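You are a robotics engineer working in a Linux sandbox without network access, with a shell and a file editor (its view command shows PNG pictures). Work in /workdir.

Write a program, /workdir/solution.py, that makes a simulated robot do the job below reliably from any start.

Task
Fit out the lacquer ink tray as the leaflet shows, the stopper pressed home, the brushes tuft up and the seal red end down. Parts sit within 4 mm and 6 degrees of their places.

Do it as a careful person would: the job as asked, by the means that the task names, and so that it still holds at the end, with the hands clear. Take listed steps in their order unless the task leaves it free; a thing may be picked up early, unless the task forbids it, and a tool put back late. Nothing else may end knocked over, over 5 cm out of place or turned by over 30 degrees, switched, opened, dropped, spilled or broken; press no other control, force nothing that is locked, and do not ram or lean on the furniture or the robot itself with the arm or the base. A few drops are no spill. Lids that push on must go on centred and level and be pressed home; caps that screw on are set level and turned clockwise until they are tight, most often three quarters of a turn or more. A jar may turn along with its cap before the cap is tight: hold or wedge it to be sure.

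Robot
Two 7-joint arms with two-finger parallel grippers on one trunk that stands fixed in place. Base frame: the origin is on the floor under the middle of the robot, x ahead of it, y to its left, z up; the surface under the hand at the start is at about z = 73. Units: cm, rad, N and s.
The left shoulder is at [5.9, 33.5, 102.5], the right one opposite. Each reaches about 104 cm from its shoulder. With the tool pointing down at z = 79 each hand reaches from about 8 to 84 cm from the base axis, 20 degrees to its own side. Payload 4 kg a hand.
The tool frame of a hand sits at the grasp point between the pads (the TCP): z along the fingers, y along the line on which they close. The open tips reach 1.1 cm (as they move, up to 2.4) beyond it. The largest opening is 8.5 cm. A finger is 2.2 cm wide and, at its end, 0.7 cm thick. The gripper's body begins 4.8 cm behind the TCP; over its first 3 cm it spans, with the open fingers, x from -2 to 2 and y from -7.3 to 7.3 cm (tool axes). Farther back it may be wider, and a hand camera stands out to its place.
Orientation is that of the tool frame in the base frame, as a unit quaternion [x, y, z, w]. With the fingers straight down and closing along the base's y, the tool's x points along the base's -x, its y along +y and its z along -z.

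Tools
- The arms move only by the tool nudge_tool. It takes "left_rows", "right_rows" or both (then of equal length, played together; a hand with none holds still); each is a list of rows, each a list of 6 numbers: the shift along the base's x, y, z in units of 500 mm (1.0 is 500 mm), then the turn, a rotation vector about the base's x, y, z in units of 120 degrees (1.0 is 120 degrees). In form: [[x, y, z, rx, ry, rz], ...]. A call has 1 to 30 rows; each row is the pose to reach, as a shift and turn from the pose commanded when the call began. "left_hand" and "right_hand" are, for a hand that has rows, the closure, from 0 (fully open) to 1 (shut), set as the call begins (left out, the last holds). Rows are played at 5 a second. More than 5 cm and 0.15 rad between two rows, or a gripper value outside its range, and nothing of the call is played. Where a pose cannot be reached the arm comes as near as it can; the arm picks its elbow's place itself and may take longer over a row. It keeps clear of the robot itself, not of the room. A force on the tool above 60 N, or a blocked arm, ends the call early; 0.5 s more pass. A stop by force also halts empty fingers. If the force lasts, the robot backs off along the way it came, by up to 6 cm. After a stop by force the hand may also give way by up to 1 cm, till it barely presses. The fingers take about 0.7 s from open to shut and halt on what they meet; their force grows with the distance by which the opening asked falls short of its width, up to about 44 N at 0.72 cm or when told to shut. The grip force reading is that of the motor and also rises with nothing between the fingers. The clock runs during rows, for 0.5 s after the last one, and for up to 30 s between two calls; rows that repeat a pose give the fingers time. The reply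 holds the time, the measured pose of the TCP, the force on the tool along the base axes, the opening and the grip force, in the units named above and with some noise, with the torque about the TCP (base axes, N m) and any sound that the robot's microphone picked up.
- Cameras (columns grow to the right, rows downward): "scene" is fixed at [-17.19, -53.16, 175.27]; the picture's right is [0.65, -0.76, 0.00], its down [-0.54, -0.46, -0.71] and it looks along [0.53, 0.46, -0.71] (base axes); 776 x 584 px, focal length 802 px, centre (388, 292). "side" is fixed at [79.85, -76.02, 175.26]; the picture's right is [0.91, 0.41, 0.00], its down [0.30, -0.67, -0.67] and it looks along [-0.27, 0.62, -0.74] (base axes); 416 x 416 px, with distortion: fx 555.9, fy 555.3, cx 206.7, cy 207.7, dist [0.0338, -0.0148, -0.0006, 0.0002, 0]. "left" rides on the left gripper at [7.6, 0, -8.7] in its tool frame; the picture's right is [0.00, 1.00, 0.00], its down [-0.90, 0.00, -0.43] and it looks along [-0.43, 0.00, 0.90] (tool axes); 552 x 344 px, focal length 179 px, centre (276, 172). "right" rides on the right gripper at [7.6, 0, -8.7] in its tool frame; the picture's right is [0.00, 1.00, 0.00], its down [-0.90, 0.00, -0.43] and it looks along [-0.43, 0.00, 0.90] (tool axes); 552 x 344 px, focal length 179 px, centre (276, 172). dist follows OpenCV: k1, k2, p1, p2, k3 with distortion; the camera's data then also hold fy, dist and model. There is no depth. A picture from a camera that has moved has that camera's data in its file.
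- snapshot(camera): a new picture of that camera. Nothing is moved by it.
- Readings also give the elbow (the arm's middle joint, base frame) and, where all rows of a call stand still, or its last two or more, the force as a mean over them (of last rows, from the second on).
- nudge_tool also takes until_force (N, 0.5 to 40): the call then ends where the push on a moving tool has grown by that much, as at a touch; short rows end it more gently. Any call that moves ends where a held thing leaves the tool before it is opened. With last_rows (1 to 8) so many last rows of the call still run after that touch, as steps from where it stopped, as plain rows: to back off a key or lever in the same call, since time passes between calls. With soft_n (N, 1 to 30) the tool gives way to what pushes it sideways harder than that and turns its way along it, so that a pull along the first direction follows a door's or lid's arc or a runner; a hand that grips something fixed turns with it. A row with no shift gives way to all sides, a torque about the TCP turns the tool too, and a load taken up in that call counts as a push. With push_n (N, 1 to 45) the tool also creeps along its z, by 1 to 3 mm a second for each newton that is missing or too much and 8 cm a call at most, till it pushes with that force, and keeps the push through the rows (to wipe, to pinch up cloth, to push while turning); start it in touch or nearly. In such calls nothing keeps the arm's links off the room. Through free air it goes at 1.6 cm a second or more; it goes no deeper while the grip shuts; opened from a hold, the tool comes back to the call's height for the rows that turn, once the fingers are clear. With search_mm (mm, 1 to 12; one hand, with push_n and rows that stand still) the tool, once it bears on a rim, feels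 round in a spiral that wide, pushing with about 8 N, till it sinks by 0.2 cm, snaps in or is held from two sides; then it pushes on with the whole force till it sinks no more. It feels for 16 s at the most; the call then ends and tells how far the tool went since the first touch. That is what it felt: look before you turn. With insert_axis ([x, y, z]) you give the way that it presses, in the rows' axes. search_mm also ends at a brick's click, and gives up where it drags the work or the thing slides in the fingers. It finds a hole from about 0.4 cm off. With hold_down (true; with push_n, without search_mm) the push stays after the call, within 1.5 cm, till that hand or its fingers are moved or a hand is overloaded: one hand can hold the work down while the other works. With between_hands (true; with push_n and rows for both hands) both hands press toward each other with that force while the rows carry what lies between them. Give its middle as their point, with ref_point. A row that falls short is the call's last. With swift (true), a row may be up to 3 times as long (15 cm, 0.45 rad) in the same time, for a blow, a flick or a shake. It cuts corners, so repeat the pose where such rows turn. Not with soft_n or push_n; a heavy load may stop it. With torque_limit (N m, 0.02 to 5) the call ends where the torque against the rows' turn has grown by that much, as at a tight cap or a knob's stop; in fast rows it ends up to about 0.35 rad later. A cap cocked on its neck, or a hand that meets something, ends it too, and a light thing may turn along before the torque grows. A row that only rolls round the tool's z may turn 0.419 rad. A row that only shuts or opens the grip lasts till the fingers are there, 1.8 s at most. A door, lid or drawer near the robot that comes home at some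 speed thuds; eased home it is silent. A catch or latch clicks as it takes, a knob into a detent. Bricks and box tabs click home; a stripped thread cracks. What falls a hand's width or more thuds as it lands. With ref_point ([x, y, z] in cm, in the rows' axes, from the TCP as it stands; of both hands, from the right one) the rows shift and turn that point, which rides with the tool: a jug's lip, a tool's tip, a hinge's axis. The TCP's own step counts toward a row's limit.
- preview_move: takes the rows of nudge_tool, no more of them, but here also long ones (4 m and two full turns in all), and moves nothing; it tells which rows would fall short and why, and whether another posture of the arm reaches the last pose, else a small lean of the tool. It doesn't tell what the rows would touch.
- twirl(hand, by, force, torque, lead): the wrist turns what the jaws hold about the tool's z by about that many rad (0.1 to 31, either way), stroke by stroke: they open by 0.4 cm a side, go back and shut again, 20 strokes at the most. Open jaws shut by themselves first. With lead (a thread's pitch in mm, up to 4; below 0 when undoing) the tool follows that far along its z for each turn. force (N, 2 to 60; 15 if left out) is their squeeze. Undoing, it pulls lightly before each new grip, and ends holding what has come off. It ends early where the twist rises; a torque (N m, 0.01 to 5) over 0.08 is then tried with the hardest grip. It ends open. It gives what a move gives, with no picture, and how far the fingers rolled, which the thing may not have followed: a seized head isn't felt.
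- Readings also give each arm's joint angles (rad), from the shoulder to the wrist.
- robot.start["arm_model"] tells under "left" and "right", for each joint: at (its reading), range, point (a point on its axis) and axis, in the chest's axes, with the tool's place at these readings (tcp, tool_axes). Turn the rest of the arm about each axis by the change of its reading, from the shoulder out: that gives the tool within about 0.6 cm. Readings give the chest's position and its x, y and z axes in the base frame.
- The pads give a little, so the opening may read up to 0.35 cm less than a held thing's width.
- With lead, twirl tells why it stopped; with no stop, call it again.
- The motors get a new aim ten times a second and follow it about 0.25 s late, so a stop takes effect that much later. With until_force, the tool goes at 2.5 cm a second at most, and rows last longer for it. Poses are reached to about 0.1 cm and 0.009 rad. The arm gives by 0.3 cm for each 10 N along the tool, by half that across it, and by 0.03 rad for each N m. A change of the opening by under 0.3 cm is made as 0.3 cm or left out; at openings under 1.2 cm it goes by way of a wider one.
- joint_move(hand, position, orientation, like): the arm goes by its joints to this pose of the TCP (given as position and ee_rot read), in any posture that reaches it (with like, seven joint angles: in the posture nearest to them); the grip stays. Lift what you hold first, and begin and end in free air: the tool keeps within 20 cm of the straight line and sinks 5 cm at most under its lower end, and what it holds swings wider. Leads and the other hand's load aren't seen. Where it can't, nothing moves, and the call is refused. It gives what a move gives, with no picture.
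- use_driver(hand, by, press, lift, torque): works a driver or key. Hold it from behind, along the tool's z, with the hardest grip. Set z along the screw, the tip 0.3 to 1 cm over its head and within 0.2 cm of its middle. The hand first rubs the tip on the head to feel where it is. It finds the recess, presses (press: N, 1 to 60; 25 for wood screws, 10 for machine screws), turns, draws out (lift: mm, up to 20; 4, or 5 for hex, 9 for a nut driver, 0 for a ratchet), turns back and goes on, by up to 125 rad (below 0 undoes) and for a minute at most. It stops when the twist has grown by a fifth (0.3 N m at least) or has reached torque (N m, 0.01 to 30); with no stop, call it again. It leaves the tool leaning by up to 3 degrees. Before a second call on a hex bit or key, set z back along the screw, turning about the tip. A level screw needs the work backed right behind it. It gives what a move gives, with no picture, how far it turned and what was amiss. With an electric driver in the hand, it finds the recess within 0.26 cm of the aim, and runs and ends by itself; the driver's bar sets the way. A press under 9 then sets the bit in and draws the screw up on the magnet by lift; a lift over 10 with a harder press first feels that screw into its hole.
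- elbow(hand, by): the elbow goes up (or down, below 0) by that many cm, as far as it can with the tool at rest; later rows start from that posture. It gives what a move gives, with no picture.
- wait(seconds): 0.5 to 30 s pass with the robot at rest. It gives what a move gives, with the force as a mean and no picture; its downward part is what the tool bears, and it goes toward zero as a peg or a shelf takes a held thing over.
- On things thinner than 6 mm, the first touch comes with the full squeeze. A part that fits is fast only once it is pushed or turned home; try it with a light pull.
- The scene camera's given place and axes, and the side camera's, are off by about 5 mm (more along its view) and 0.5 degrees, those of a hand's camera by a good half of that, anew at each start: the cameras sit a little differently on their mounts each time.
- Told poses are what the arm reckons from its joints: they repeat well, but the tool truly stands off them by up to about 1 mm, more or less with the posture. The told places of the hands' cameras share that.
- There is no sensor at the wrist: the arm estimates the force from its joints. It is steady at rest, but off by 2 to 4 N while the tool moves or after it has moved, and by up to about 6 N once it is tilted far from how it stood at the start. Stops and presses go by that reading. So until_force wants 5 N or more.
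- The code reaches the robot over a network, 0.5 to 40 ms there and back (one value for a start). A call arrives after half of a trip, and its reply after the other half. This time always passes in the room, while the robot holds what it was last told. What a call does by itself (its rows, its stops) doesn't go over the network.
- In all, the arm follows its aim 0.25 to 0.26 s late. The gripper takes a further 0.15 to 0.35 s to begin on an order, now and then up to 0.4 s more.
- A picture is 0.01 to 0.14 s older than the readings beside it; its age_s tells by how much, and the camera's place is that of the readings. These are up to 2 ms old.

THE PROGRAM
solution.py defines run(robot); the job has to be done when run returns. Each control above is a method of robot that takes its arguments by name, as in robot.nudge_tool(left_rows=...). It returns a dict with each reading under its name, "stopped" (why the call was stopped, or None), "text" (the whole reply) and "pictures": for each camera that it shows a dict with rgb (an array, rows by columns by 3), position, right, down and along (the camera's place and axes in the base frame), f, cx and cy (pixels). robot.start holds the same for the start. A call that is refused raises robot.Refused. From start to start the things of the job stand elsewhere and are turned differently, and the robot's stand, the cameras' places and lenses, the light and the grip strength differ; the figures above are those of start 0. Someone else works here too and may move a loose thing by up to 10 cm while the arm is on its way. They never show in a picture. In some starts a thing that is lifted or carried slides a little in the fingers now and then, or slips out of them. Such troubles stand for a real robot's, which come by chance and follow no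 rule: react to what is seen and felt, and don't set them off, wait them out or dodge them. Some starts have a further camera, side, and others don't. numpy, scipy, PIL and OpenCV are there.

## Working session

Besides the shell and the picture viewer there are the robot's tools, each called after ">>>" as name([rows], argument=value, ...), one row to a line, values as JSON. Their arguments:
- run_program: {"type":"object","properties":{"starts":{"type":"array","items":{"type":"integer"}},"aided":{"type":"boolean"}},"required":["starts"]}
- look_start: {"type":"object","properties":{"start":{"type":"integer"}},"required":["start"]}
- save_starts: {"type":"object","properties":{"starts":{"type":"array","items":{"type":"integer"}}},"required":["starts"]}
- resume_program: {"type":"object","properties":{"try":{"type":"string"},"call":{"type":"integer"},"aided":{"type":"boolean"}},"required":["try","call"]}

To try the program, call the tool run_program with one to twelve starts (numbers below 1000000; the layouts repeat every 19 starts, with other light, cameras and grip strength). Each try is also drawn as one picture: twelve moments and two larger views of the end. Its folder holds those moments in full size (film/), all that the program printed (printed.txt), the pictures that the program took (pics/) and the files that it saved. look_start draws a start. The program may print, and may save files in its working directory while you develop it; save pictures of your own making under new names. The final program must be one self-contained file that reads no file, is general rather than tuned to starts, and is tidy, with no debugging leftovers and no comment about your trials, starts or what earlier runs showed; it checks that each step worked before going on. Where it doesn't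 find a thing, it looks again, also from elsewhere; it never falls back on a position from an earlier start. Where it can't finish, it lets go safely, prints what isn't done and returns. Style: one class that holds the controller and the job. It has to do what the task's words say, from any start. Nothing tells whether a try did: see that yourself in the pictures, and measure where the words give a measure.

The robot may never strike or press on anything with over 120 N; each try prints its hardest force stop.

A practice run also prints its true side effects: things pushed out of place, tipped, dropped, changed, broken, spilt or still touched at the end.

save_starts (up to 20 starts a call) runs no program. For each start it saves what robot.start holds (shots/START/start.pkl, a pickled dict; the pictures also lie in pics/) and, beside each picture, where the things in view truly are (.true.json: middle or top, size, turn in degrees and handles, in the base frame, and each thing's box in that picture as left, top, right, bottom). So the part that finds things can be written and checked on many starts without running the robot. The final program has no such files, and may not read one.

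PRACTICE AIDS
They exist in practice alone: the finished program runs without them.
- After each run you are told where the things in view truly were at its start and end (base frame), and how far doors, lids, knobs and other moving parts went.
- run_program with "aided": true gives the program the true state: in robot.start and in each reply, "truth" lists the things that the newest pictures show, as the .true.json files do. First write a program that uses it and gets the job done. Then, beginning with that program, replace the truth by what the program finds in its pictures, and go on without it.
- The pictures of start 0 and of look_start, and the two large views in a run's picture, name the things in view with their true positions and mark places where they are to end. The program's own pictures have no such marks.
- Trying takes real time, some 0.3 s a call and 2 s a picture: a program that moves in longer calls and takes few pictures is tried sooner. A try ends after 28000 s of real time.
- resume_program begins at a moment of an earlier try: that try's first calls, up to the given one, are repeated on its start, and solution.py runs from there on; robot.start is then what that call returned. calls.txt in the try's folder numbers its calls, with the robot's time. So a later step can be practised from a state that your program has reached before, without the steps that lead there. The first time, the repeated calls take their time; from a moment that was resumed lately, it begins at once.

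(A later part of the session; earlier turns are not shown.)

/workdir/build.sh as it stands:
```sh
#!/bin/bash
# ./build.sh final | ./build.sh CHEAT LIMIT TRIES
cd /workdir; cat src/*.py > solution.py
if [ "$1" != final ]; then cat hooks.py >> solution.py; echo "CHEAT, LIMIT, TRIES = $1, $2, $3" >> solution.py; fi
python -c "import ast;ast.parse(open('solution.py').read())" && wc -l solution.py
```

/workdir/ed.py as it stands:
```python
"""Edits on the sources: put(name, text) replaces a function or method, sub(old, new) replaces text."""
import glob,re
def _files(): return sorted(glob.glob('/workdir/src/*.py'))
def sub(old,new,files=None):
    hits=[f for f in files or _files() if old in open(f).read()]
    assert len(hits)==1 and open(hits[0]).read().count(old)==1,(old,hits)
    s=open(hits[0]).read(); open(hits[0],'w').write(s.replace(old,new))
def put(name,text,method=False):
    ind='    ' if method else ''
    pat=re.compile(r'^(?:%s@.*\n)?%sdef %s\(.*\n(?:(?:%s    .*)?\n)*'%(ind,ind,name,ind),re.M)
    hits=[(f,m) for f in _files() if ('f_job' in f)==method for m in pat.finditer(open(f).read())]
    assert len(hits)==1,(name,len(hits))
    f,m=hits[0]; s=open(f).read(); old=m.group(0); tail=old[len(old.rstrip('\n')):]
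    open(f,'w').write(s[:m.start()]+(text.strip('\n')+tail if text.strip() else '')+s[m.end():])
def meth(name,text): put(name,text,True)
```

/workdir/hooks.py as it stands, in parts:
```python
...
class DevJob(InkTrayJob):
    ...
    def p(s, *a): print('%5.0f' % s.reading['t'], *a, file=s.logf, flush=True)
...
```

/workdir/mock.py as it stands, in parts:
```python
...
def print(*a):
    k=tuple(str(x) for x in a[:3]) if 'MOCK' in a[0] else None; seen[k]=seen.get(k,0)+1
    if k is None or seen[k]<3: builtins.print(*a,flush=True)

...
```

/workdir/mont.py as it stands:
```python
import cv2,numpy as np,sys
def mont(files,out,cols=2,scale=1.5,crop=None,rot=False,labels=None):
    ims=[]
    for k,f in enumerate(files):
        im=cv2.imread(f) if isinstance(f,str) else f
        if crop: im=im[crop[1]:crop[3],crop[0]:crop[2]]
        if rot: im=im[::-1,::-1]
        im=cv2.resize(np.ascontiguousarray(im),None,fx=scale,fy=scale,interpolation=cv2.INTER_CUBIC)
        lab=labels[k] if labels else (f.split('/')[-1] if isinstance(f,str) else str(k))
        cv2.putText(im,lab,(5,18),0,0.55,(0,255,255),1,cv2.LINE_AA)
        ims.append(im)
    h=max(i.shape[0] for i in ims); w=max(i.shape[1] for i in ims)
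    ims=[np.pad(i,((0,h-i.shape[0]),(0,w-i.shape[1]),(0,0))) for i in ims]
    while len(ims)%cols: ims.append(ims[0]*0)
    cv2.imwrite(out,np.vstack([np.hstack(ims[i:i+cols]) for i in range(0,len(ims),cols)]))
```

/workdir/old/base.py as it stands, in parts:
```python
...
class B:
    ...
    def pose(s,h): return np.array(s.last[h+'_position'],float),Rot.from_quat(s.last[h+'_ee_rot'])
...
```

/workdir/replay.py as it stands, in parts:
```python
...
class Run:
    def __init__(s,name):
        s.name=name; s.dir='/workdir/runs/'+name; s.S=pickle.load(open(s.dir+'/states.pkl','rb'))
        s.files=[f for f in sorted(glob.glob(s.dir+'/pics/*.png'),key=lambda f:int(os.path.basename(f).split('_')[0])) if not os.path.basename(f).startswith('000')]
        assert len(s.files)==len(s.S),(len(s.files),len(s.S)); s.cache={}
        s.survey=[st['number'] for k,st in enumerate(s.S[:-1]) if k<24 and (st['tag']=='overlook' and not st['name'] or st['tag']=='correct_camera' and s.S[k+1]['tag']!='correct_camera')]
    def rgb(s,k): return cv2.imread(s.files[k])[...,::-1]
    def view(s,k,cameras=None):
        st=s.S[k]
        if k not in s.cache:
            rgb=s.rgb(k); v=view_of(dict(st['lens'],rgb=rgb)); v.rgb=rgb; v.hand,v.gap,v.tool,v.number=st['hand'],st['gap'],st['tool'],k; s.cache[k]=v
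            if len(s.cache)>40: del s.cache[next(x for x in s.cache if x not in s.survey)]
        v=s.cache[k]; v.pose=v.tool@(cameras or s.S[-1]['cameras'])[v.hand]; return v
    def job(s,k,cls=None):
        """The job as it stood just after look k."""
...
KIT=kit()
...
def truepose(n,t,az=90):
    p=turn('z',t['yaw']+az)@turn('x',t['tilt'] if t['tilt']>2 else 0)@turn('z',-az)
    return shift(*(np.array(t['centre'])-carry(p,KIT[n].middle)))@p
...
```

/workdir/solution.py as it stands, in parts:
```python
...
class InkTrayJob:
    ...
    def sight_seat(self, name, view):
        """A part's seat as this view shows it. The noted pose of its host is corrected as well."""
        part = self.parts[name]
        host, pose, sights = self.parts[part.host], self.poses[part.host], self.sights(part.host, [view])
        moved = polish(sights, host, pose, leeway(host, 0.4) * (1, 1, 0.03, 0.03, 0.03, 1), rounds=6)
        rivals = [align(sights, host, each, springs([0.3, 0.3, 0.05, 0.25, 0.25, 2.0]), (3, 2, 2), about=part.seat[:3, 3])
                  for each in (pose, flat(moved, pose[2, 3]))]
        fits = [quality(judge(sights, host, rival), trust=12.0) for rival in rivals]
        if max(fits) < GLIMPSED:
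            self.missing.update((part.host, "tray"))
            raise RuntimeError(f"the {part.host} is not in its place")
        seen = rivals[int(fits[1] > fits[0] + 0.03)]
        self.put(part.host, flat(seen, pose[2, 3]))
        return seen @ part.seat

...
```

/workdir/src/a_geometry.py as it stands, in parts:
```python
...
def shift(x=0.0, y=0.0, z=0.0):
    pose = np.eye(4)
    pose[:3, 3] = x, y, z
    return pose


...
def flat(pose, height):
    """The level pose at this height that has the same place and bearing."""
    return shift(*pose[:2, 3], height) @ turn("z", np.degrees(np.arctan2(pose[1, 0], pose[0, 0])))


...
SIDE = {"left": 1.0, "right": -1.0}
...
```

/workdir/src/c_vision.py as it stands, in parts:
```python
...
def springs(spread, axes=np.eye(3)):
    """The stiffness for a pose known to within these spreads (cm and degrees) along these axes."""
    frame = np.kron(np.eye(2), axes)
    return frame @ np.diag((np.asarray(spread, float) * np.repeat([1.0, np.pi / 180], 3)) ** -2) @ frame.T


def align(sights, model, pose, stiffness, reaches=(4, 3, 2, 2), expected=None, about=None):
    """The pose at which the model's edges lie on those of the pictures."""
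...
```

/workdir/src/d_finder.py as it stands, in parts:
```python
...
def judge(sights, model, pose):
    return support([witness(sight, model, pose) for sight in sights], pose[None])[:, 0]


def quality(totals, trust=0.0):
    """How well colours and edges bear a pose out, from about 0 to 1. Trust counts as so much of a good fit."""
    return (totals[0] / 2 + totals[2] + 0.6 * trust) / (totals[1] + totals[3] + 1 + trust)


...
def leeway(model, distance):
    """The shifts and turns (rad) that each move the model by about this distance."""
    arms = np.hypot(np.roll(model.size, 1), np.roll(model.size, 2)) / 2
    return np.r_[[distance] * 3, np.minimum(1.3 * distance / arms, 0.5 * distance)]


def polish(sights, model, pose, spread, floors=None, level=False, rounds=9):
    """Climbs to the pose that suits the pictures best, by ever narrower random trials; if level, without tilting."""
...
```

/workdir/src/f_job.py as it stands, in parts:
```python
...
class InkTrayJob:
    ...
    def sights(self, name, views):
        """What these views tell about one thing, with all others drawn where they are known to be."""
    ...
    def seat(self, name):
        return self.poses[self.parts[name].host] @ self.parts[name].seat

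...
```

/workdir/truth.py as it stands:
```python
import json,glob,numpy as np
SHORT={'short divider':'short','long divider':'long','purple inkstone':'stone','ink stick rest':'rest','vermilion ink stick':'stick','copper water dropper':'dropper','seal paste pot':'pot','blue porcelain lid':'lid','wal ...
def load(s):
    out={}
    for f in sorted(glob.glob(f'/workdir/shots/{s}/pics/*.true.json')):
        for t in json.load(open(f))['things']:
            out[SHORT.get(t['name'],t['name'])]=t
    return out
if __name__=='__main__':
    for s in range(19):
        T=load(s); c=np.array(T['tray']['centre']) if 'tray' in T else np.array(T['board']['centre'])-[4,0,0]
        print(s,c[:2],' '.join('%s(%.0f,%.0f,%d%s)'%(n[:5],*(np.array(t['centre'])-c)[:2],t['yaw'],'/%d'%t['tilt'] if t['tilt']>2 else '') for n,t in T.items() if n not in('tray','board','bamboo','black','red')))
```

```bash
cd /workdir && cat > t_seat2.py <<'EOF'
from replay import *
from multiprocessing import Pool
L,P=pickle.load(open('wire2.pkl','rb'))
def one(name):
  R=Run(name); out=[]; rng=np.random.default_rng(1)
  for h in SIDE:
    if (name,h) in P: R.S[-1]['cameras'][h]=P[name,h]
  for k,s in enumerate(R.S):
    n=s['name']
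    if not n or s['tag'] not in('move','insert') and not (s['tag']=='peek' and n in s['done']): continue
    if s['tag']=='insert' and R.S[k-1]['tag']=='insert': continue
    part=KIT[n]; h=part.host
    if h not in s['truth']: continue
    j=R.job(k); view=R.view(k); host,pose0,sights=KIT[h],j.poses[h],j.sights(h,[view]); t=s['truth'][h]
    true=flat(truepose(h,t),pose0[2,3]) if len(host.symmetries)==1 else shift(*t['centre'][:2]-pose0[:2,3])@pose0
    for D in (0.08,.5,1.):
        a=rng.uniform(0,6.28); pose=shift(D*np.cos(a),D*np.sin(a))@true
        moved=polish(sights,host,pose,leeway(host,0.4)*(1,1,0.03,0.03,0.03,1),rounds=6)
        rivals=[align(sights,host,each,springs([0.3,0.3,0.05,0.25,0.25,2.0]),(3,2,2),about=part.seat[:3,3]) for each in (pose,flat(moved,pose[2,3]))]
        T=[judge(sights,host,r) for r in rivals]
        e=[np.linalg.norm(((r-true)@part.seat)[:2,3]) for r in rivals]; d=np.linalg.norm(((rivals[0]-rivals[1])@part.seat)[:2,3])
        out.append(dict(run=name,k=k,n=n,h=h,tag=s['tag'],D=D,T=T,e=e,d=d))
  return out
if __name__=='__main__':
  with Pool(2) as p: res=sum(p.map(one,[os.path.basename(d) for d in sorted(glob.glob('runs/01[34]*'))],1),[])
  pickle.dump(res,open('seat2.pkl','wb'))
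EOF
time ./py t_seat2.py; cat > t_tmp.py <<'EOF'
from dev import *
res=pickle.load(open('seat2.pkl','rb'))
def rule(f):
    s=''
    for D in (.08,.5,1.):
        e=np.array([r['e'][int(f(r))] for r in res if r['D']==D]); s+='  D%.1f: >.2 %d >.35 %d /%d'%(D,(e>.2).sum(),(e>.35).sum(),len(e))
    return s
q=lambda r:quality(r['T'][1],12.)-quality(r['T'][0],12.)
ed=lambda T:T[2]/(T[3]+6)
print('oracle',rule(lambda r:r['e'][1]<r['e'][0])); print('never',rule(lambda r:0))
for a,b in ((.03,0),(.06,0),(.1,0),(.03,.1),(.03,.2),(.0,.15)): print(a,b,rule(lambda r:q(r)>a+b*r['d']))
for a in (.03,.06,.1,.15): print('edge',a,rule(lambda r:ed(r['T'][1])-ed(r['T'][0])>a and q(r)>.02))
for r in res:
    if r['D']==.08 and (q(r)>.03 and r['e'][1]>.25 or r['e'][0]>.25): print(r['run'][2:],r['k'],r['n'],r['tag'],'q %.2f d %.2f'%(q(r),r['d']),np.array(r['e']),r['T'][0].round(),r['T'][1].round())
EOF
./py t_tmp.py
```

```text
oracle   D0.1: >.2 4 >.35 0 /342  D0.5: >.2 25 >.35 17 /342  D1.0: >.2 31 >.35 20 /342
never   D0.1: >.2 5 >.35 0 /342  D0.5: >.2 313 >.35 275 /342  D1.0: >.2 342 >.35 342 /342
0.03 0   D0.1: >.2 8 >.35 1 /342  D0.5: >.2 35 >.35 25 /342  D1.0: >.2 32 >.35 21 /342
0.06 0   D0.1: >.2 6 >.35 1 /342  D0.5: >.2 50 >.35 29 /342  D1.0: >.2 34 >.35 23 /342
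0.1 0   D0.1: >.2 6 >.35 1 /342  D0.5: >.2 77 >.35 52 /342  D1.0: >.2 41 >.35 30 /342
0.03 0.1   D0.1: >.2 8 >.35 1 /342  D0.5: >.2 55 >.35 38 /342  D1.0: >.2 45 >.35 34 /342
0.03 0.2   D0.1: >.2 6 >.35 1 /342  D0.5: >.2 98 >.35 73 /342  D1.0: >.2 89 >.35 81 /342
0.0 0.15   D0.1: >.2 8 >.35 1 /342  D0.5: >.2 48 >.35 37 /342  D1.0: >.2 50 >.35 40 /342
edge 0.03   D0.1: >.2 7 >.35 1 /342  D0.5: >.2 36 >.35 24 /342  D1.0: >.2 31 >.35 21 /342
edge 0.06   D0.1: >.2 6 >.35 1 /342  D0.5: >.2 43 >.35 27 /342  D1.0: >.2 33 >.35 24 /342
edge 0.1   D0.1: >.2 6 >.35 1 /342  D0.5: >.2 48 >.35 31 /342  D1.0: >.2 35 >.35 26 /342
edge 0.15   D0.1: >.2 6 >.35 1 /342  D0.5: >.2 69 >.35 46 /342  D1.0: >.2 44 >.35 35 /342
3_start23 101 inkstone peek q 0.06 d 0.22 [0.08 0.28] [19. 29. 24. 31.] [23. 27. 30. 41.]
4_start35 175 lid peek q 0.33 d 0.99 [0.03 1.  ] [-6.  3.  1. 10.] [-0.  0.  4.  6.]
real	0m50.920s
user	1m29.944s
sys	0m0.974s
```

```bash
cd /workdir && python - <<'EOF'
from ed import *
sub('seen = rivals[int(fits[1] > fits[0] + 0.03)]','seen = rivals[int(fits[1] > fits[0] + 0.05)]')
sub("st['tag']=='overlook' and not st['name'] or","st['tag'] in('overlook','survey') and not st['name'] or",['/workdir/replay.py'])
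EOF
./build.sh False 1300 5 && cd /tmp/m && cp /workdir/solution.py . && cat t.py | head -20 && (time python t.py 18) 2>&1 | tail -15; cat events.txt; grep " cal " log.txt
```

```text
2031 solution.py
import sys; sys.path.insert(0,'/workdir')
from mock import Mock,nm
sys.path.pop(0)
import solution
solution.run(Mock(int(sys.argv[1]),*[nm(x) or None for x in sys.argv[2:]]))
   MOCK unreachable row right [62.32  7.25 80.29]
   MOCK unreachable row right [62.32  7.25 80.18]
   MOCK unreachable row right [62.32  7.25 79.87]
   MOCK collision left dropper [61.32  0.68 79.93] -0.79
   MOCK collision left dropper [61.32  0.68 79.93] -0.79
   MOCK fell dropper 2.03
   MOCK fell dropper 1.91
43 events, t 1300.2 cpu 364

real	6m4.491s
user	6m3.337s
sys	0m1.084s
60 search long divider 0
77 FAIL long divider the fingers cannot take it where it lies
92 search long divider 0
204 probes long divider 12
204 FAIL long divider it does not go in
206 set down long divider
209 search tray 0
266 probes long divider 12
266 FAIL long divider it does not go in
268 set down long divider
271 search tray 0
309 probes long divider 3
367 probes inkstone 12
367 FAIL inkstone it does not go in
368 set down inkstone
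376 search tray 0
526 slid lid [-0.05  0.02 -0.02] -4.9
529 slid lid [0.05 0.02 0.  ] -4.0
535 probes lid 3
554 slid stopper [-0.36 -0.    0.18] -1.9
560 unseated stopper
591 unseated dropper
631 slid dropper [0.02 0.08 0.01] -7.5
656 probes dropper 12
656 FAIL dropper it does not go in
657 set down dropper
666 search tray 0
734 slid dropper [ 0.01  0.01 -0.01] -2.8
736 slid dropper [ 0.    0.01 -0.01] -1.9
738 slid dropper [-0.01 -0.02 -0.01] -1.2
756 slid dropper [-0.   -0.01 -0.  ] -0.9
758 probes dropper 12
758 FAIL dropper it does not go in
760 set down dropper
768 search tray 0
883 FAIL dropper it does not stay in its place
993 FAIL dropper it does not stay in its place
1046 FAIL dropper the fingers met something on their way down
1048 GAVE UP dropper
1162 FAIL ink stick it does not stay in its place
1234 FAIL ink stick the fingers did not close on it
1236 search ink stick 0
1300 TIME UP
   15 cal left [-0.01  0.54  0.13 -0.08  0.02  0.05] 
   33 cal right [-0.1   0.72  0.29  0.02 -0.04  0.07] 
```

```bash
cd /workdir && ls && wc -l src/*.py hooks.py && cat build.sh && ls runs | tail -20
```

```text
build.sh
colours.pkl
dev.py
ed.py
exp_base.py
hooks.py
lg.sh
means.pkl
mock.py
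mont.py
mounts.pkl
o1.txt
o2.txt
old
pics
py
replay.py
runs
seat2.pkl
shots
solution.py
src
start0
t_b.py
t_bundle.py
t_c.py
t_cal.py
t_cal2.py
t_ev.py
t_find.py
t_fing.py
t_fing2.py
t_load.py
t_load0.py
t_moves.py
t_notch.py
t_plan.py
t_prep.py
t_route.py
t_route2.py
t_seat.py
t_seat2.py
t_seated.py
t_seed.py
t_seedprep.py
t_sunk.py
t_survey.py
t_survey2.py
t_tmp.py
t_track.py
t_tray.py
t_wire.py
t_wire2.py
t_wire3.py
truth.py
util.py
v
wire.pkl
wire2.pkl
   295 src/a_geometry.py
   224 src/b_models.py
   137 src/c_vision.py
   322 src/d_finder.py
   119 src/e_planner.py
   801 src/f_job.py
   132 hooks.py
  2030 total
#!/bin/bash
# ./build.sh final | ./build.sh CHEAT LIMIT TRIES
cd /workdir; cat src/*.py > solution.py
if [ "$1" != final ]; then cat hooks.py >> solution.py; echo "CHEAT, LIMIT, TRIES = $1, $2, $3" >> solution.py; fi
python -c "import ast;ast.parse(open('solution.py').read())" && wc -l solution.py
008_start14
008_start25
008_start30
008_start6
011_start19
011_start20
011_start21
011_start23
011_start26
011_start31
012_start1
013_start20
013_start23
013_start31
014_start24
014_start27
014_start29
014_start33
014_start35
014_start36
```

```bash
cd /workdir && cat src/f_job.py
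```

```text
# ------------------------------------------------------------------------------------- the job

# The leaflet's order. A name that comes again stands for a second look at that part.
STEPS = ["short divider", "long divider", "long divider", "inkstone", "rest", "pot", "dropper", "lid", "stopper",
         "dropper", "ink stick", "stand", "bamboo brush", "black brush", "red brush", "seal",
         "inkstone", "lid", "dropper", "stopper", "ink stick", "bamboo brush", "black brush", "red brush", "seal"]
HOVER, LOOK_GAP, PASSING_GAP = 3.0, 5.0, 2.6
SAFE_HEIGHT, TURNING_PLACE = 104.0, np.array([50.0, 25.0, 138.0])
PRESS_FORCE, SIDEWAYS_GIVE = 48.0, 0.012
PROBES = [(0.0, 0.0), (0.001, 0.0), (-0.1, 0.0), (0.1, 0.0), (0.0, 0.1), (0.0, -0.1), (-0.2, 0.0), (0.2, 0.0),
          (0.1, 0.1), (-0.1, -0.1), (0.1, -0.1), (-0.1, 0.1)]


class InkTrayJob:
    """Drives the robot, keeps track of where everything is, and works through the leaflet.

    A step that goes wrong raises RuntimeError; the hand then lets go safely and the step begins anew.
    """

    def __init__(self, robot):
        self.robot, self.reading = robot, robot.start
        self.parts = kit()
        self.cameras = {hand: inverse(self.tool(hand)) @ view_of(robot.start["pictures"][hand]).pose for hand in SIDE}
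        self.board_colours = {hand: np.array(BOARD_COLOUR) for hand in SIDE}
        self.views, self.survey_views, self.count = [], [], 0
        self.poses, self.since, self.missing, self.staged, self.done = {}, {}, set(), set(), set()
        self.board, self.fixed = None, [box((-50.0, 150.0), (-100.0, 100.0), (0.0, TABLE_HEIGHT + BOARD), "board")]
        self.ground = self.base = relief_of(self.fixed)
        self.hand, self.held, self.width, self.grasp, self.hold = "right", None, None, None, None

    # ---- moving

    def tool(self, hand=None):
        hand = hand or self.hand
        pose = shift(*self.reading[f"{hand}_position"])
        pose[:3, :3] = Rotation.from_quat(self.reading[f"{hand}_ee_rot"]).as_matrix()
        return pose

    def gap(self, hand=None):
        return self.reading[f"{hand or self.hand}_finger_gap"]

    def force(self):
        return np.array(self.reading[f"{self.hand}_force"])

    def command(self, control, **arguments):
        """Calls a control of the robot and makes sure that a held part is still there."""
        try:
            self.reading = getattr(self.robot, control)(**arguments)
        except self.robot.Refused as refusal:
            raise RuntimeError(f"the robot refused a move: {refusal}") from refusal
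        if self.held:
            self.put(self.held, self.tool() @ self.hold)
            if self.gap() < self.width - 0.35 or "left the tool" in (self.reading["stopped"] or ""):
                self.missing.add(self.held)
                self.held = None
                raise RuntimeError("it slipped from the fingers")

    def play(self, poses, gap=None, **options):
        """Takes the working hand through these poses. Returns whether something stopped it."""
        if gap is not None:
            options[f"{self.hand}_hand"] = float(np.clip(1 - gap / FULL_GAP, 0, 1))
        origin = self.tool()
        while len(poses):
            steps = np.array([difference(origin, pose) for pose in poses[:30]])
            count = int(np.cumprod(np.linalg.norm(steps[:, 3:], axis=1) < 2.8).sum())
            self.command("nudge_tool", **{f"{self.hand}_rows": (steps[:count] / ROW_UNITS).tolist()}, **options)
            if self.reading["stopped"]:
                return True
            origin, poses = poses[count - 1], poses[count:]
        return False

    def glide(self, goal, pace=1.5, **options):
        """Moves the tool straight to a pose. Returns whether something stopped it."""
        return self.play(paced(straight(self.tool(), goal), pace), **options)

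    def trim(self, goal, slack):
        """Moves the tool to a nearby pose, until its tips or the foot of its load are within about the slack."""
        points = gripper_points(round(self.gap(), 1))[0]
        if self.held:
            corners = self.parts[self.held].corners
            points = carry(self.hold, corners[corners[:, 2] < 0.2])
        for allowed in slack * np.linspace(0.7, 1.4, 8):
            errors = (carry(self.tool(), points) - carry(goal, points)) * (1.0, 1.0, 0.3)
            if np.linalg.norm(errors, axis=1).max() < allowed or self.glide(goal, until_force=9.0):
                break

    def grip(self, gap):
        self.play([self.tool()] * 2, gap)

    def sweep_to(self, goal, gap=None):
        """Takes the tool straight up, across above all things, and straight down. Returns whether it got there."""
        start, joints = self.tool(), np.array(self.reading[f"{self.hand}_joint angles"])
        routes, relief = [], widened(self.relief(), 1.2)
        for poses, righted, detour in sweeps(start, goal, np.array([45.0, 20.0 * SIDE[self.hand], 0.0])):
            poses[:, 2, 3] = self.safe_heights(relief, poses, max(self.gap(), gap or 0))
            angles, cost = postures(self.hand, poses[np.r_[0:400:14, -1]])
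            if abs(np.diff(angles, axis=0)).max() < 0.9 and abs(angles[0, 6] - joints[6]) < 2.0:
                routes.append((cost[1:-1].max() + detour + righted * (3.0 if self.held else 0.3), poses))
        cost, poses = min(routes, key=lambda route: route[0], default=(np.inf, None))
        if cost == np.inf:
            return False
        pace = 3.5 if self.held else 4.5
        if start[2, 3] < poses[0, 2, 3] - 0.3:
            self.glide(poses[0], pace)
        rows = paced(poses, pace)
        if goal[2, 3] < poses[-1, 2, 3] - 0.3:
            rows += [poses[-1], *paced(straight(poses[-1], goal), 2.5)]
        self.play(rows[:-1] + [goal], gap)
        return (abs(difference(self.tool(), goal)) < np.repeat([0.5, 0.04], 3)).all()

    def travel(self, goal, gap=None):
        """Brings the tool to a pose. Where rows do not lead there, the arm's joints first turn it high up."""
        if self.sweep_to(goal, gap):
            return
        wrist = TURNING_PLACE * (1.0, SIDE[self.hand], 1.0)
        before, after = (shift(*wrist) @ shift(*WRIST * pose[:3, 2] - pose[:3, 3]) @ pose for pose in (self.tool(), goal))
        if not self.sweep_to(before):
            self.glide(shift(z=max(SAFE_HEIGHT - self.tool()[2, 3], 0.0)) @ self.tool(), 3.5)
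        self.command("joint_move", hand=self.hand, position=after[:3, 3].tolist(),
                     orientation=Rotation.from_matrix(after[:3, :3]).as_quat().tolist(),
                     like=postures(self.hand, after)[0].tolist())
        if not self.sweep_to(goal, gap):
            raise RuntimeError("the arm does not get there")

    def safe_heights(self, relief, poses, gap):
        """The heights at which the tool and its load can pass through these poses: rising early, sinking late."""
        points = np.vstack(gripper_points(round(gap, 1))[1:])
        if self.held:
            points = np.vstack([points, carry(self.hold, self.parts[self.held].edges.points[::3])])
        some = np.r_[0:len(poses):6, len(poses) - 1]
        needed = poses[some, 2, 3] - headroom(relief, carry(np.float32(poses[some]), points)) + 1.2
        way = np.r_[0, np.linalg.norm(np.diff(poses[:, :2, 3], axis=0), axis=1).cumsum()]
        ramps = needed - 0.6 * np.maximum(abs(way[:, None] - way[some]) - 6.0, 0)
        return np.maximum(ramps.max(1), poses[:, 2, 3])

    def use(self, hand):
        """Makes this hand the working one, with the other out of its way."""
        if hand != self.hand:
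            self.park()
            self.hand = hand

    def park(self):
        self.visit(upright(50.0, 46.0 * SIDE[self.hand], 100.0), spread=180)

    def visit(self, goal, gap=None, spread=30):
        """Travels to a pose, turned by up to the spread or leaning forward where that suits the arm."""
        turns = np.array([(yaw, lean) for yaw in range(-spread, spread + 1, 10) for lean in (0, 10, 20, 30)])
        goals = np.array([stepped(goal, difference(np.eye(4), turn("y", -lean) @ turn("z", yaw))) for yaw, lean in turns])
        self.travel(goals[(self.discomfort(self.hand, goals) + ((turns / (spread, 30)) ** 2).sum(1) / 2).argmin()], gap)

    def discomfort(self, hand, tools):
        """How awkward each pose of the tool is for this arm, coming from where it stands."""
        lean = np.degrees(np.arccos(np.clip(-tools[..., 2, 2], -1, 1)))
        wrists = tools[..., :3, 3] - WRIST * tools[..., :3, 2]
        usable = ((lean < MAX_LEAN) & (np.minimum(tools[..., 1, 3] * SIDE[hand], wrists[..., 1] * SIDE[hand]) > -22)
                  & (np.hypot(wrists[..., 0], wrists[..., 1]) > 26))
        result = np.full(lean.shape, np.inf)
        if usable.any():
            angles, cost = postures(hand, tools[usable])
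            travel = 0.1 * abs(angles[:, 6] - self.reading[f"{hand}_joint angles"][6]) + 0.4 * (hand != self.hand)
            result[usable] = cost + travel + 0.5 * (lean[usable] / 45) ** 2
        return result

    def choose(self, tools, cost):
        """The best of these poses of the tool for either hand; that hand becomes the working one."""
        costs = np.array([cost + self.discomfort(hand, tools) for hand in SIDE])
        if costs.min() == np.inf:
            raise RuntimeError("no hand gets near it")
        hand, index = np.unravel_index(costs.argmin(), costs.shape)
        self.use(list(SIDE)[hand])
        return tools[index]

    # ---- knowing what is where

    def look(self, hand=None):
        """Takes a picture with a hand's camera, by default that of the working hand."""
        hand = hand or self.hand
        view = view_of(self.robot.snapshot(camera=hand)["pictures"][hand])
        view.hand, view.gap, view.tool, view.number = hand, self.gap(hand), self.tool(hand), self.count
        view.pose = view.tool @ self.cameras[hand]
        self.count += 1
        if self.held:
            self.since[self.held] = view.number
        else:
            self.views = self.views[-9:] + [view]
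        return view

    def lay_board(self, pose):
        """Notes the board's pose, and the heights of all that is fixed."""
        self.board, self.fixed = pose, placed(pose, ground_solids() + fixture_solids())
        self.ground = relief_of(self.fixed + placed(pose, [CLUTTER]))
        self.base = relief_of(placed(pose, ground_solids() + [RACK_BASE]))

    def riders(self, name):
        """All that is seated in a thing, directly or not."""
        seated = [other for other in self.done if self.parts[other].host == name]
        return seated + [rider for other in seated for rider in self.riders(other)]

    def put(self, name, pose):
        """Notes a thing's pose; what is seated in it goes along."""
        for rider in self.riders(name):
            self.poses[rider] = pose @ inverse(self.poses[name]) @ self.poses[rider]
        self.poses[name] = pose

    def model(self, name):
        """What a thing looks like; one that has gone missing has taken along what is seated in it."""
        part = self.parts[name]
        solids = [solid for rider in self.riders(name)
                  for solid in placed(inverse(self.poses[name]) @ self.poses[rider], self.parts[rider].solids)]
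        if name not in self.missing or not solids:
            return part
        return SimpleNamespace(**{**vars(part), **vars(model_of(part.solids + solids, 0.7))})

    def relief(self, without=None):
        """The heights of everything but what is held, and one more thing."""
        omitted = {other for name in (without, self.held) if name for other in (name, *self.riders(name))}
        return relief_of([solid for name, pose in self.poses.items() if name not in omitted
                          for solid in placed(pose, self.parts[name].solids)], self.ground)

    def floors(self, name):
        """The lowest and the highest surface on which the thing might lie."""
        if name == "tray":
            return self.base, self.base
        fixtures = [] if "brush" in name else self.fixed
        low = relief_of(fixtures + placed(self.poses["tray"], self.parts["tray"].solids[:1]), self.base)
        return widened(low, -0.3), widened(self.relief(without=name), 0.2)

    def sights(self, name, views):
        """What these views tell about one thing, with all others drawn where they are known to be."""
        sights, model = [], self.model(name)
        omitted = {name}.union(self.missing, *map(self.riders, self.missing))
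        for view in views:
            gripper = gripper_solids(view.gap)[:9] + ([FINGER_SHADE] if view.gap < 1.25 else [])
            scene = {"gripper": (view.tool, gripper), len(self.fixed): (np.eye(4), self.fixed)}
            scene.update({other: (pose, self.parts[other].solids) for other, pose in self.poses.items()
                          if other not in omitted and self.since[other] <= view.number})
            for key, (pose, solids) in scene.items():
                relative = inverse(view.pose) @ pose
                if key not in view.layers or (abs(view.layers[key][0] - relative) > (0.003, 0.003, 0.003, 0.08)).any():
                    view.layers[key] = relative, render(view, placed(pose, solids))
            sights.append(sight_of(view, [view.layers[key][1] for key in scene], model, self.board_colours[view.hand]))
        return sights

    def recent(self, name):
        """The views taken since the thing last moved, the newest last."""
        views = {view.number: view for view in self.survey_views + self.views}
        return [views[number] for number in sorted(views) if number >= self.since.get(name, 0)]

    def find(self, name, views, area, count=10):
        """Searches an area in these views for a thing. Returns its likeliest pose and the support for that."""
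        part, sights, floors = self.model(name), self.sights(name, views), self.floors(name)
        trials = []
        for attitude in part.attitudes:
            spin = len(part.symmetries) > 4 and attitude[2, 2] > 0.9
            yaws = [0] if spin else np.arange(0, 360, 6 if part.size.max() > 12 else 12)
            yaws = np.arange(-132, -45, 6) if name == "tray" else yaws
            trials += seeds(sights, part, [turn("z", yaw) @ laid(part, attitude) for yaw in yaws], floors[0], area,
                            count // 2 if trials else count)

        def promise(pose):
            totals = judge(clearest(sights, part, pose, 4), part, pose)
            usual = abs(abs(pose[2, 2]) - abs(part.attitudes[0][2, 2])) < 0.1
            level = np.allclose(levelled(part, pose), pose, atol=0.01)
            return merit(totals) / (totals[1] + totals[3] + 20) ** 0.75 * (0.7 + 0.15 * usual + 0.15 * level)

        trials = [polish(clearest(sights, part, pose, 2), part, pose, leeway(part, 0.7), floors, True, 3) for pose in trials]
        best = max((settle(clearest(sights, part, pose, 4), part, pose, 0.4, floors)
                    for pose in sorted(trials, key=promise)[-(count + 2) // 3:]), key=promise)
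< truncated lines 271-515 >
...     raise RuntimeError("it cannot be set down as it is held")
        return min(options, key=lambda option: option.cost)

    # ---- handling

    def approach(self, name):
        """Brings the open hand over a part, and plans anew until a look from there bears the plan out."""
        for _ in range(4):
            plan, before = self.plan(name), self.poses[name]
            self.use(plan.hand)
            self.travel(shift(z=HOVER) @ plan.tool, plan.gap)
            self.look()
            if not self.track(name):
                self.missing.add(name)
            if name in self.missing or apart(self.parts[name], before, self.poses[name]) > 0.8:
                self.locate(name)
                continue
            self.resolve(name, CLEAR)
            plan = self.transfer(name, self.poses[name], plan.target, plan.allowance, plan.skew)
            if plan and plan.hand == self.hand:
                return plan
        raise RuntimeError("it does not stay in its place")

    def take(self, name, plan):
        """Grips a part as planned and lifts it a little."""
        above, width = shift(z=HOVER) @ plan.tool, plan.pinch.width
        if (abs(difference(self.tool(), above)) > np.repeat([0.7, 0.1], 3)).any():
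            self.travel(above, plan.gap)
        if abs(self.gap() - plan.gap) > 0.3:
            self.grip(plan.gap)
        self.trim(above, 0.2)
        if not self.glide(plan.tool, until_force=8.0):
            self.trim(plan.tool, 0.14)
        if self.tool()[2, 3] > plan.tool[2, 3] + 0.25:
            raise RuntimeError("the fingers met something on their way down")
        off = difference(np.eye(4), inverse(self.tool()) @ plan.tool)
        self.since[name] = self.count
        self.missing.add(name)
        self.clasp(width - 0.35, width + 0.35 if plan.skew[0, 0] == 1 else plan.gap - 0.2)
        self.missing.discard(name)
        self.held, self.width = name, round(self.gap(), 1)
        self.hold = self.grasp = rigid(off * (1, 0, 1, 0, 1, 0)) @ inverse(plan.grasp)
        self.glide(shift(z=1.5) @ self.tool(), 0.8)

    def clasp(self, least, most):
        """Shuts the fingers, and opens them again unless they halt between these openings."""
        gap = self.gap()
        self.grip(0.0)
        if not least < self.gap() < most:
            self.grip(gap)
            raise RuntimeError("the fingers did not close on it")

    def meeting(self, name, taker):
        """Where to hold the part for the other hand, and the grasp with which that can take it and seat it."""
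        part, seat = self.parts[name], self.seat(name)
        width = part.pinches[0].width
        grasps = np.array([shift(x, 0.0, part.size[2] + fingertip(width) - 1.0) @ DOWN @ turn("z", flip)
                           for x in np.arange(-4.0, 4.1, 0.5) for flip in (0, 180)])
        cost = fit_at(site_of(self.relief(), placed(seat, part.solids)), seat @ grasps, width, 0.0)[0]
        cost += self.discomfort(taker, seat @ grasps) + part.heft * abs(grasps[:, 0, 3])
        giver, points = placed(inverse(self.hold), gripper_solids(PASSING_GAP)), np.vstack(gripper_points(PASSING_GAP)[1:])
        cost += [np.inf if clearance(carry(grasp, points), giver).min() < 1.5 else 0.0 for grasp in grasps]
        poses = np.array([shift(x, 0.0, 99.0) @ turn("z", yaw) @ turn("x", roll)
                          for x in (45.0, 55.0) for yaw in range(0, 360, 15) for roll in (-45, 45)])
        tools = poses @ inverse(self.hold)
        cost = cost + self.discomfort(taker, poses[:, None] @ grasps)
        cost += (self.discomfort(self.hand, tools) + 20 * SIDE[self.hand] * tools[:, 1, 2])[:, None]
        if cost.min() == np.inf:
            raise RuntimeError("the other hand cannot take it")
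        place, grasp = np.unravel_index(cost.argmin(), cost.shape)
        return tools[place], grasps[grasp]

    def pass_over(self, name):
        """Passes a part that is held by its top and bottom to the other hand, which takes it by its sides."""
        giver, (taker,) = self.hand, set(SIDE) - {self.hand}
        place, grasp = self.meeting(name, taker)
        self.travel(place)
        self.sight_load(self.look())
        tool, width = self.poses[name] @ grasp, self.parts[name].pinches[0].width
        self.hand, self.held, keeper = taker, None, giver
        try:
            self.travel(tool @ shift(z=-10.0), PASSING_GAP)
            self.glide(tool, until_force=8.0)
            self.trim(tool, 0.14)
            self.clasp(width - 0.35, width + 0.35)
            off = difference(np.eye(4), inverse(self.tool()) @ tool)
            self.hold = self.grasp = rigid(off * (1, 0, 1, 0, 1, 0)) @ inverse(grasp)
            self.hand, self.width, keeper = giver, round(self.gap(), 1), taker
            self.grip(PASSING_GAP)
        finally:
            self.glide(self.tool() @ shift(z=-10.0))
            self.use(keeper)
            self.held = name

    def sight_load(self, view, touched=False):
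        """Corrects the held part's pose. Carried, it may have slid down the pads; touched, swivelled on them."""
        part, pose, sights = self.parts[self.held], view.tool @ self.grasp, self.sights(self.held, [view])
        pads, axis = carry(view.tool, np.array([0.0, 0.0, fingertip(self.width) - 0.8])), view.tool[:3, 1]
        slides, swivels = (grid.ravel() for grid in np.meshgrid(np.arange(0.0, 0.05 if touched else 2.5, 0.08),
                                                                np.linspace(-1.0, 1.0, 21) ** 3))
        steps = np.c_[np.outer(slides, unit(axis * axis[2] - (0, 0, 1))), np.outer(swivels * 1.5 / part.size.max(), axis)]
        trials = stepped(pose, steps, pads)
        totals = support([witness(sights[0], part, pose)], trials)
        doubt = (0.05 if touched else 0.14) * steps.any(1) + 0.2 * abs(swivels)
        pose = trials[(merit(totals) / (totals[1] + totals[3] + 1).mean() - doubt).argmax()]
        stiffness = springs([0.06, 0.05, 0.06, 0.4, 2.0, 0.4], view.tool[:3, :3])
        self.put(self.held, align(sights, part, pose, stiffness, (3, 2, 2), about=carry(inverse(pose), pads)))
        self.grasp, self.hold = inverse(view.tool) @ pose, inverse(view.tool) @ self.poses[self.held]

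    def sight_seat(self, name, view):
        """A part's seat as this view shows it. The noted pose of its host is corrected as well."""
        part = self.parts[name]
        host, pose, sights = self.parts[part.host], self.poses[part.host], self.sights(part.host, [view])
        moved = polish(sights, host, pose, leeway(host, 0.4) * (1, 1, 0.03, 0.03, 0.03, 1), rounds=6)
        rivals = [align(sights, host, each, springs([0.3, 0.3, 0.05, 0.25, 0.25, 2.0]), (3, 2, 2), about=part.seat[:3, 3])
                  for each in (pose, flat(moved, pose[2, 3]))]
        fits = [quality(judge(sights, host, rival), trust=12.0) for rival in rivals]
        if max(fits) < GLIMPSED:
            self.missing.update((part.host, "tray"))
            raise RuntimeError(f"the {part.host} is not in its place")
        seen = rivals[int(fits[1] > fits[0] + 0.05)]
        self.put(part.host, flat(seen, pose[2, 3]))
        return seen @ part.seat

    def insert(self, name):
        """Sets the held part into its seat: aims by sight, then lowers it by touch until it is in its guides."""
        part, placing = self.parts[name], self.placing([self.seat(name)], self.parts[name].allowance + 0.5)
        seat, across = self.seat(name), np.eye(4)

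        def aim(height):
            return shift(z=height) @ across @ seat @ placing.symmetry @ inverse(self.hold)

        self.travel(aim(part.depth + 2.5))
        for count, (x, y) in enumerate(PROBES):
            for height in (0.3,) if count else (0.8, 0.3):
                view = self.look()
                self.sight_load(view, touched=count > 0)
                seat = self.sight_seat(name, view)
                across = shift(*(flat(view.tool, 0.0)[:3, :2] @ (x, y)))
                self.trim(aim(part.depth + height), height / 5)
            site = site_of(self.relief(), placed(seat, part.solids))
            _, gap, drop = fit_at(site, aim(0.0)[None], self.width, 9.0)[:, 0]
            touched = self.glide(aim(min(drop, part.allowance) or -0.6), 0.5, until_force=6.0)
            height = self.tool()[2, 3] - aim(0.0)[2, 3]
            if not touched or height < part.snug or part.depth <= 0.5 and count >= 2:
                return self.release(gap)
            if height > part.depth / 2 and (abs(height - part.depth) > 0.25 or part.depth > 2.0):
                self.grasp = self.hold = inverse(self.tool()) @ shift(z=part.depth - height) @ self.tool() @ self.grasp
            self.glide(shift(z=0.7) @ self.tool())
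        self.missing.update((part.host, "tray"))
        raise RuntimeError("it does not go in")

    def set_down(self, places):
        """Sets the held part down on the board, at the best of these places."""
        placing = self.placing(places, 0.8)
        tool = placing.target @ placing.symmetry
        self.travel(shift(z=2.0) @ tool @ inverse(self.hold))
        self.sight_load(self.look())
        self.trim(shift(z=1.0) @ tool @ inverse(self.hold), 0.3)
        self.glide(shift(z=placing.drop or -1.2) @ tool @ inverse(self.hold), 0.5, until_force=6.0)
        self.release(placing.gap)

    def release(self, gap):
        self.since[self.held], self.held = self.count, None
        self.grip(gap)
        self.glide(shift(z=HOVER + 0.5) @ self.tool())

    def let_go(self):
        """Frees the hand after a step went wrong."""
        if self.held:
            self.glide(shift(z=2.0) @ self.tool())
            try:
                self.set_down(self.resting_places(self.held))
            except RuntimeError:
                if self.held:
                    self.glide(shift(z=-20.0) @ self.tool(), until_force=6.0)
                    self.release(self.width + 1.0)
        else:
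            self.glide(shift(z=HOVER) @ self.tool())

    def press(self, name):
        """Presses a part home with the shut fingers in small steps that keep the push straight, then eases off."""
        top = carry(self.poses[name], np.r_[0.0, 0.0, self.parts[name].size[2]])
        tools = np.array([upright(*top, yaw) @ shift(z=-fingertip(0.0)) for yaw in range(0, 360, 15)])
        tool = self.choose(tools, fit_at(site_of(self.relief(without=name), []), tools, 0.0, 0.0)[0])
        self.travel(shift(z=1.5) @ tool, 0.0)
        self.trim(shift(z=0.8) @ tool, 0.12)
        idle = self.force()
        self.glide(shift(z=-0.6) @ tool, 0.5, until_force=7.0)
        spot, way, home = self.tool()[:3, 3], np.zeros(3), False
        for _ in range(18):
            push, snapped = self.force() - idle, "snap" in self.reading["text"]
            if home or push[2] > PRESS_FORCE or self.tool()[2, 3] < tool[2, 3] - 0.9:
                break
            step = np.r_[(spot - self.tool()[:3, 3] + SIDEWAYS_GIVE * push)[:2], -0.2]
            self.play([shift(*step) @ self.tool()] * 3)
            way, home = way + step, snapped
        self.glide(shift(*-way + (0.0, 0.0, 0.3)) @ self.tool(), 0.2)
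        self.glide(shift(z=HOVER + 1.0) @ self.tool())
        if not home and push[2] < PRESS_FORCE:
            raise RuntimeError("it does not take the push")

    def misfit(self, name, pose, seat):
        """How far a part at this pose is from a seat, where 1 is as far as it may be."""
        part = self.parts[name]
        off = np.linalg.norm((pose - seat)[:3, 3])
        if len(part.symmetries) > 4:
            return max(off / 0.4, angle(pose[:3, 2], seat[:3, 2]) / 6)
        turns = [np.linalg.norm(difference(seat, pose @ symmetry)[3:]) for symmetry in part.symmetries]
        return max(off / 0.4, np.degrees(min(turns)) / 6)

    def seated(self, name, view):
        """Whether this view shows a part in its seat, the right way round."""
        part, seat = self.parts[name], self.sight_seat(name, view)
        sights, floors = self.sights(name, [view]), (np.full(RELIEF_SHAPE, seat[2, 3], np.float32), self.floors(name)[1])
        snug = polish(sights, part, seat, np.array([part.play, part.play, 0.001, 0.001, 0.001, 0.001]) / 2, rounds=6)
        loose = polish(sights, part, seat, leeway(part, 0.4), floors)
        rivals = [align(sights, part, snug, springs([part.play, part.play, 0.04, 0.3, 0.3, 2.0]), (3, 2, 2)),
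                  align(sights, part, loose, springs([0.2] * 3 + [3] * 3), (2, 2))]
        fits = [quality(judge(sights, part, rival)) for rival in rivals]
        pose = rivals[int(fits[1] > fits[0] + 0.15)]
        twin, clear = likeliest(sights, part, pose)
        pose = twin if clear else pose
        if max(fits) < GLIMPSED or self.misfit(name, pose, seat) > 0.8:
            return False
        self.put(name, pose)
        return True

    # ---- the leaflet's steps

    def move(self, name):
        """Takes a part to its seat, or first to a place where it is easier to take. Returns whether it is seated."""
        plan = self.approach(name)
        self.take(name, plan)
        if plan.pinch.passing:
            self.pass_over(name)
        elif np.linalg.norm((plan.target - self.seat(name))[:3, 3]) > 1.5:
            self.set_down([plan.target])
            self.staged.add(name)
            return False
        self.insert(name)
        return self.seated(name, self.look())

    def attempt(self, name):
        """One go at a step, or a second look at one that is done. Returns whether the part is then in its seat."""
        for host in ("tray", self.parts[name].host):
            if host in self.missing:
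                self.locate(host)
        if name in self.done and self.seated(name, self.peek(name)):
            return True
        self.done.discard(name)
        self.locate(name)
        near = self.misfit(name, self.poses[name], self.seat(name)) < 3.0
        if not (near and self.seated(name, self.views[-1]) or self.move(name)):
            return False
        if name == "stopper":
            self.press(name)
            return self.seated(name, self.peek(name))
        return True

    def fit(self, name):
        """Brings a part into its seat, trying again where that goes wrong."""
        trouble = "it does not stay in its seat"
        for _ in range(8):
            try:
                if self.attempt(name):
                    self.done.add(name)
                    return
            except RuntimeError as error:
                trouble = error
                self.let_go()
        raise RuntimeError(f"{name}: {trouble}")

    def run(self):
        try:
            self.survey()
            for name in STEPS:
                self.fit(name)
            self.park()
        except RuntimeError as error:
            print(f"Stopped ({error}).")
        undone = [name for name in dict.fromkeys(STEPS) if name not in self.done]
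        print("Not done: " + ", ".join(undone) if undone else "The ink tray is fitted out.")


def run(robot):
    InkTrayJob(robot).run()
```

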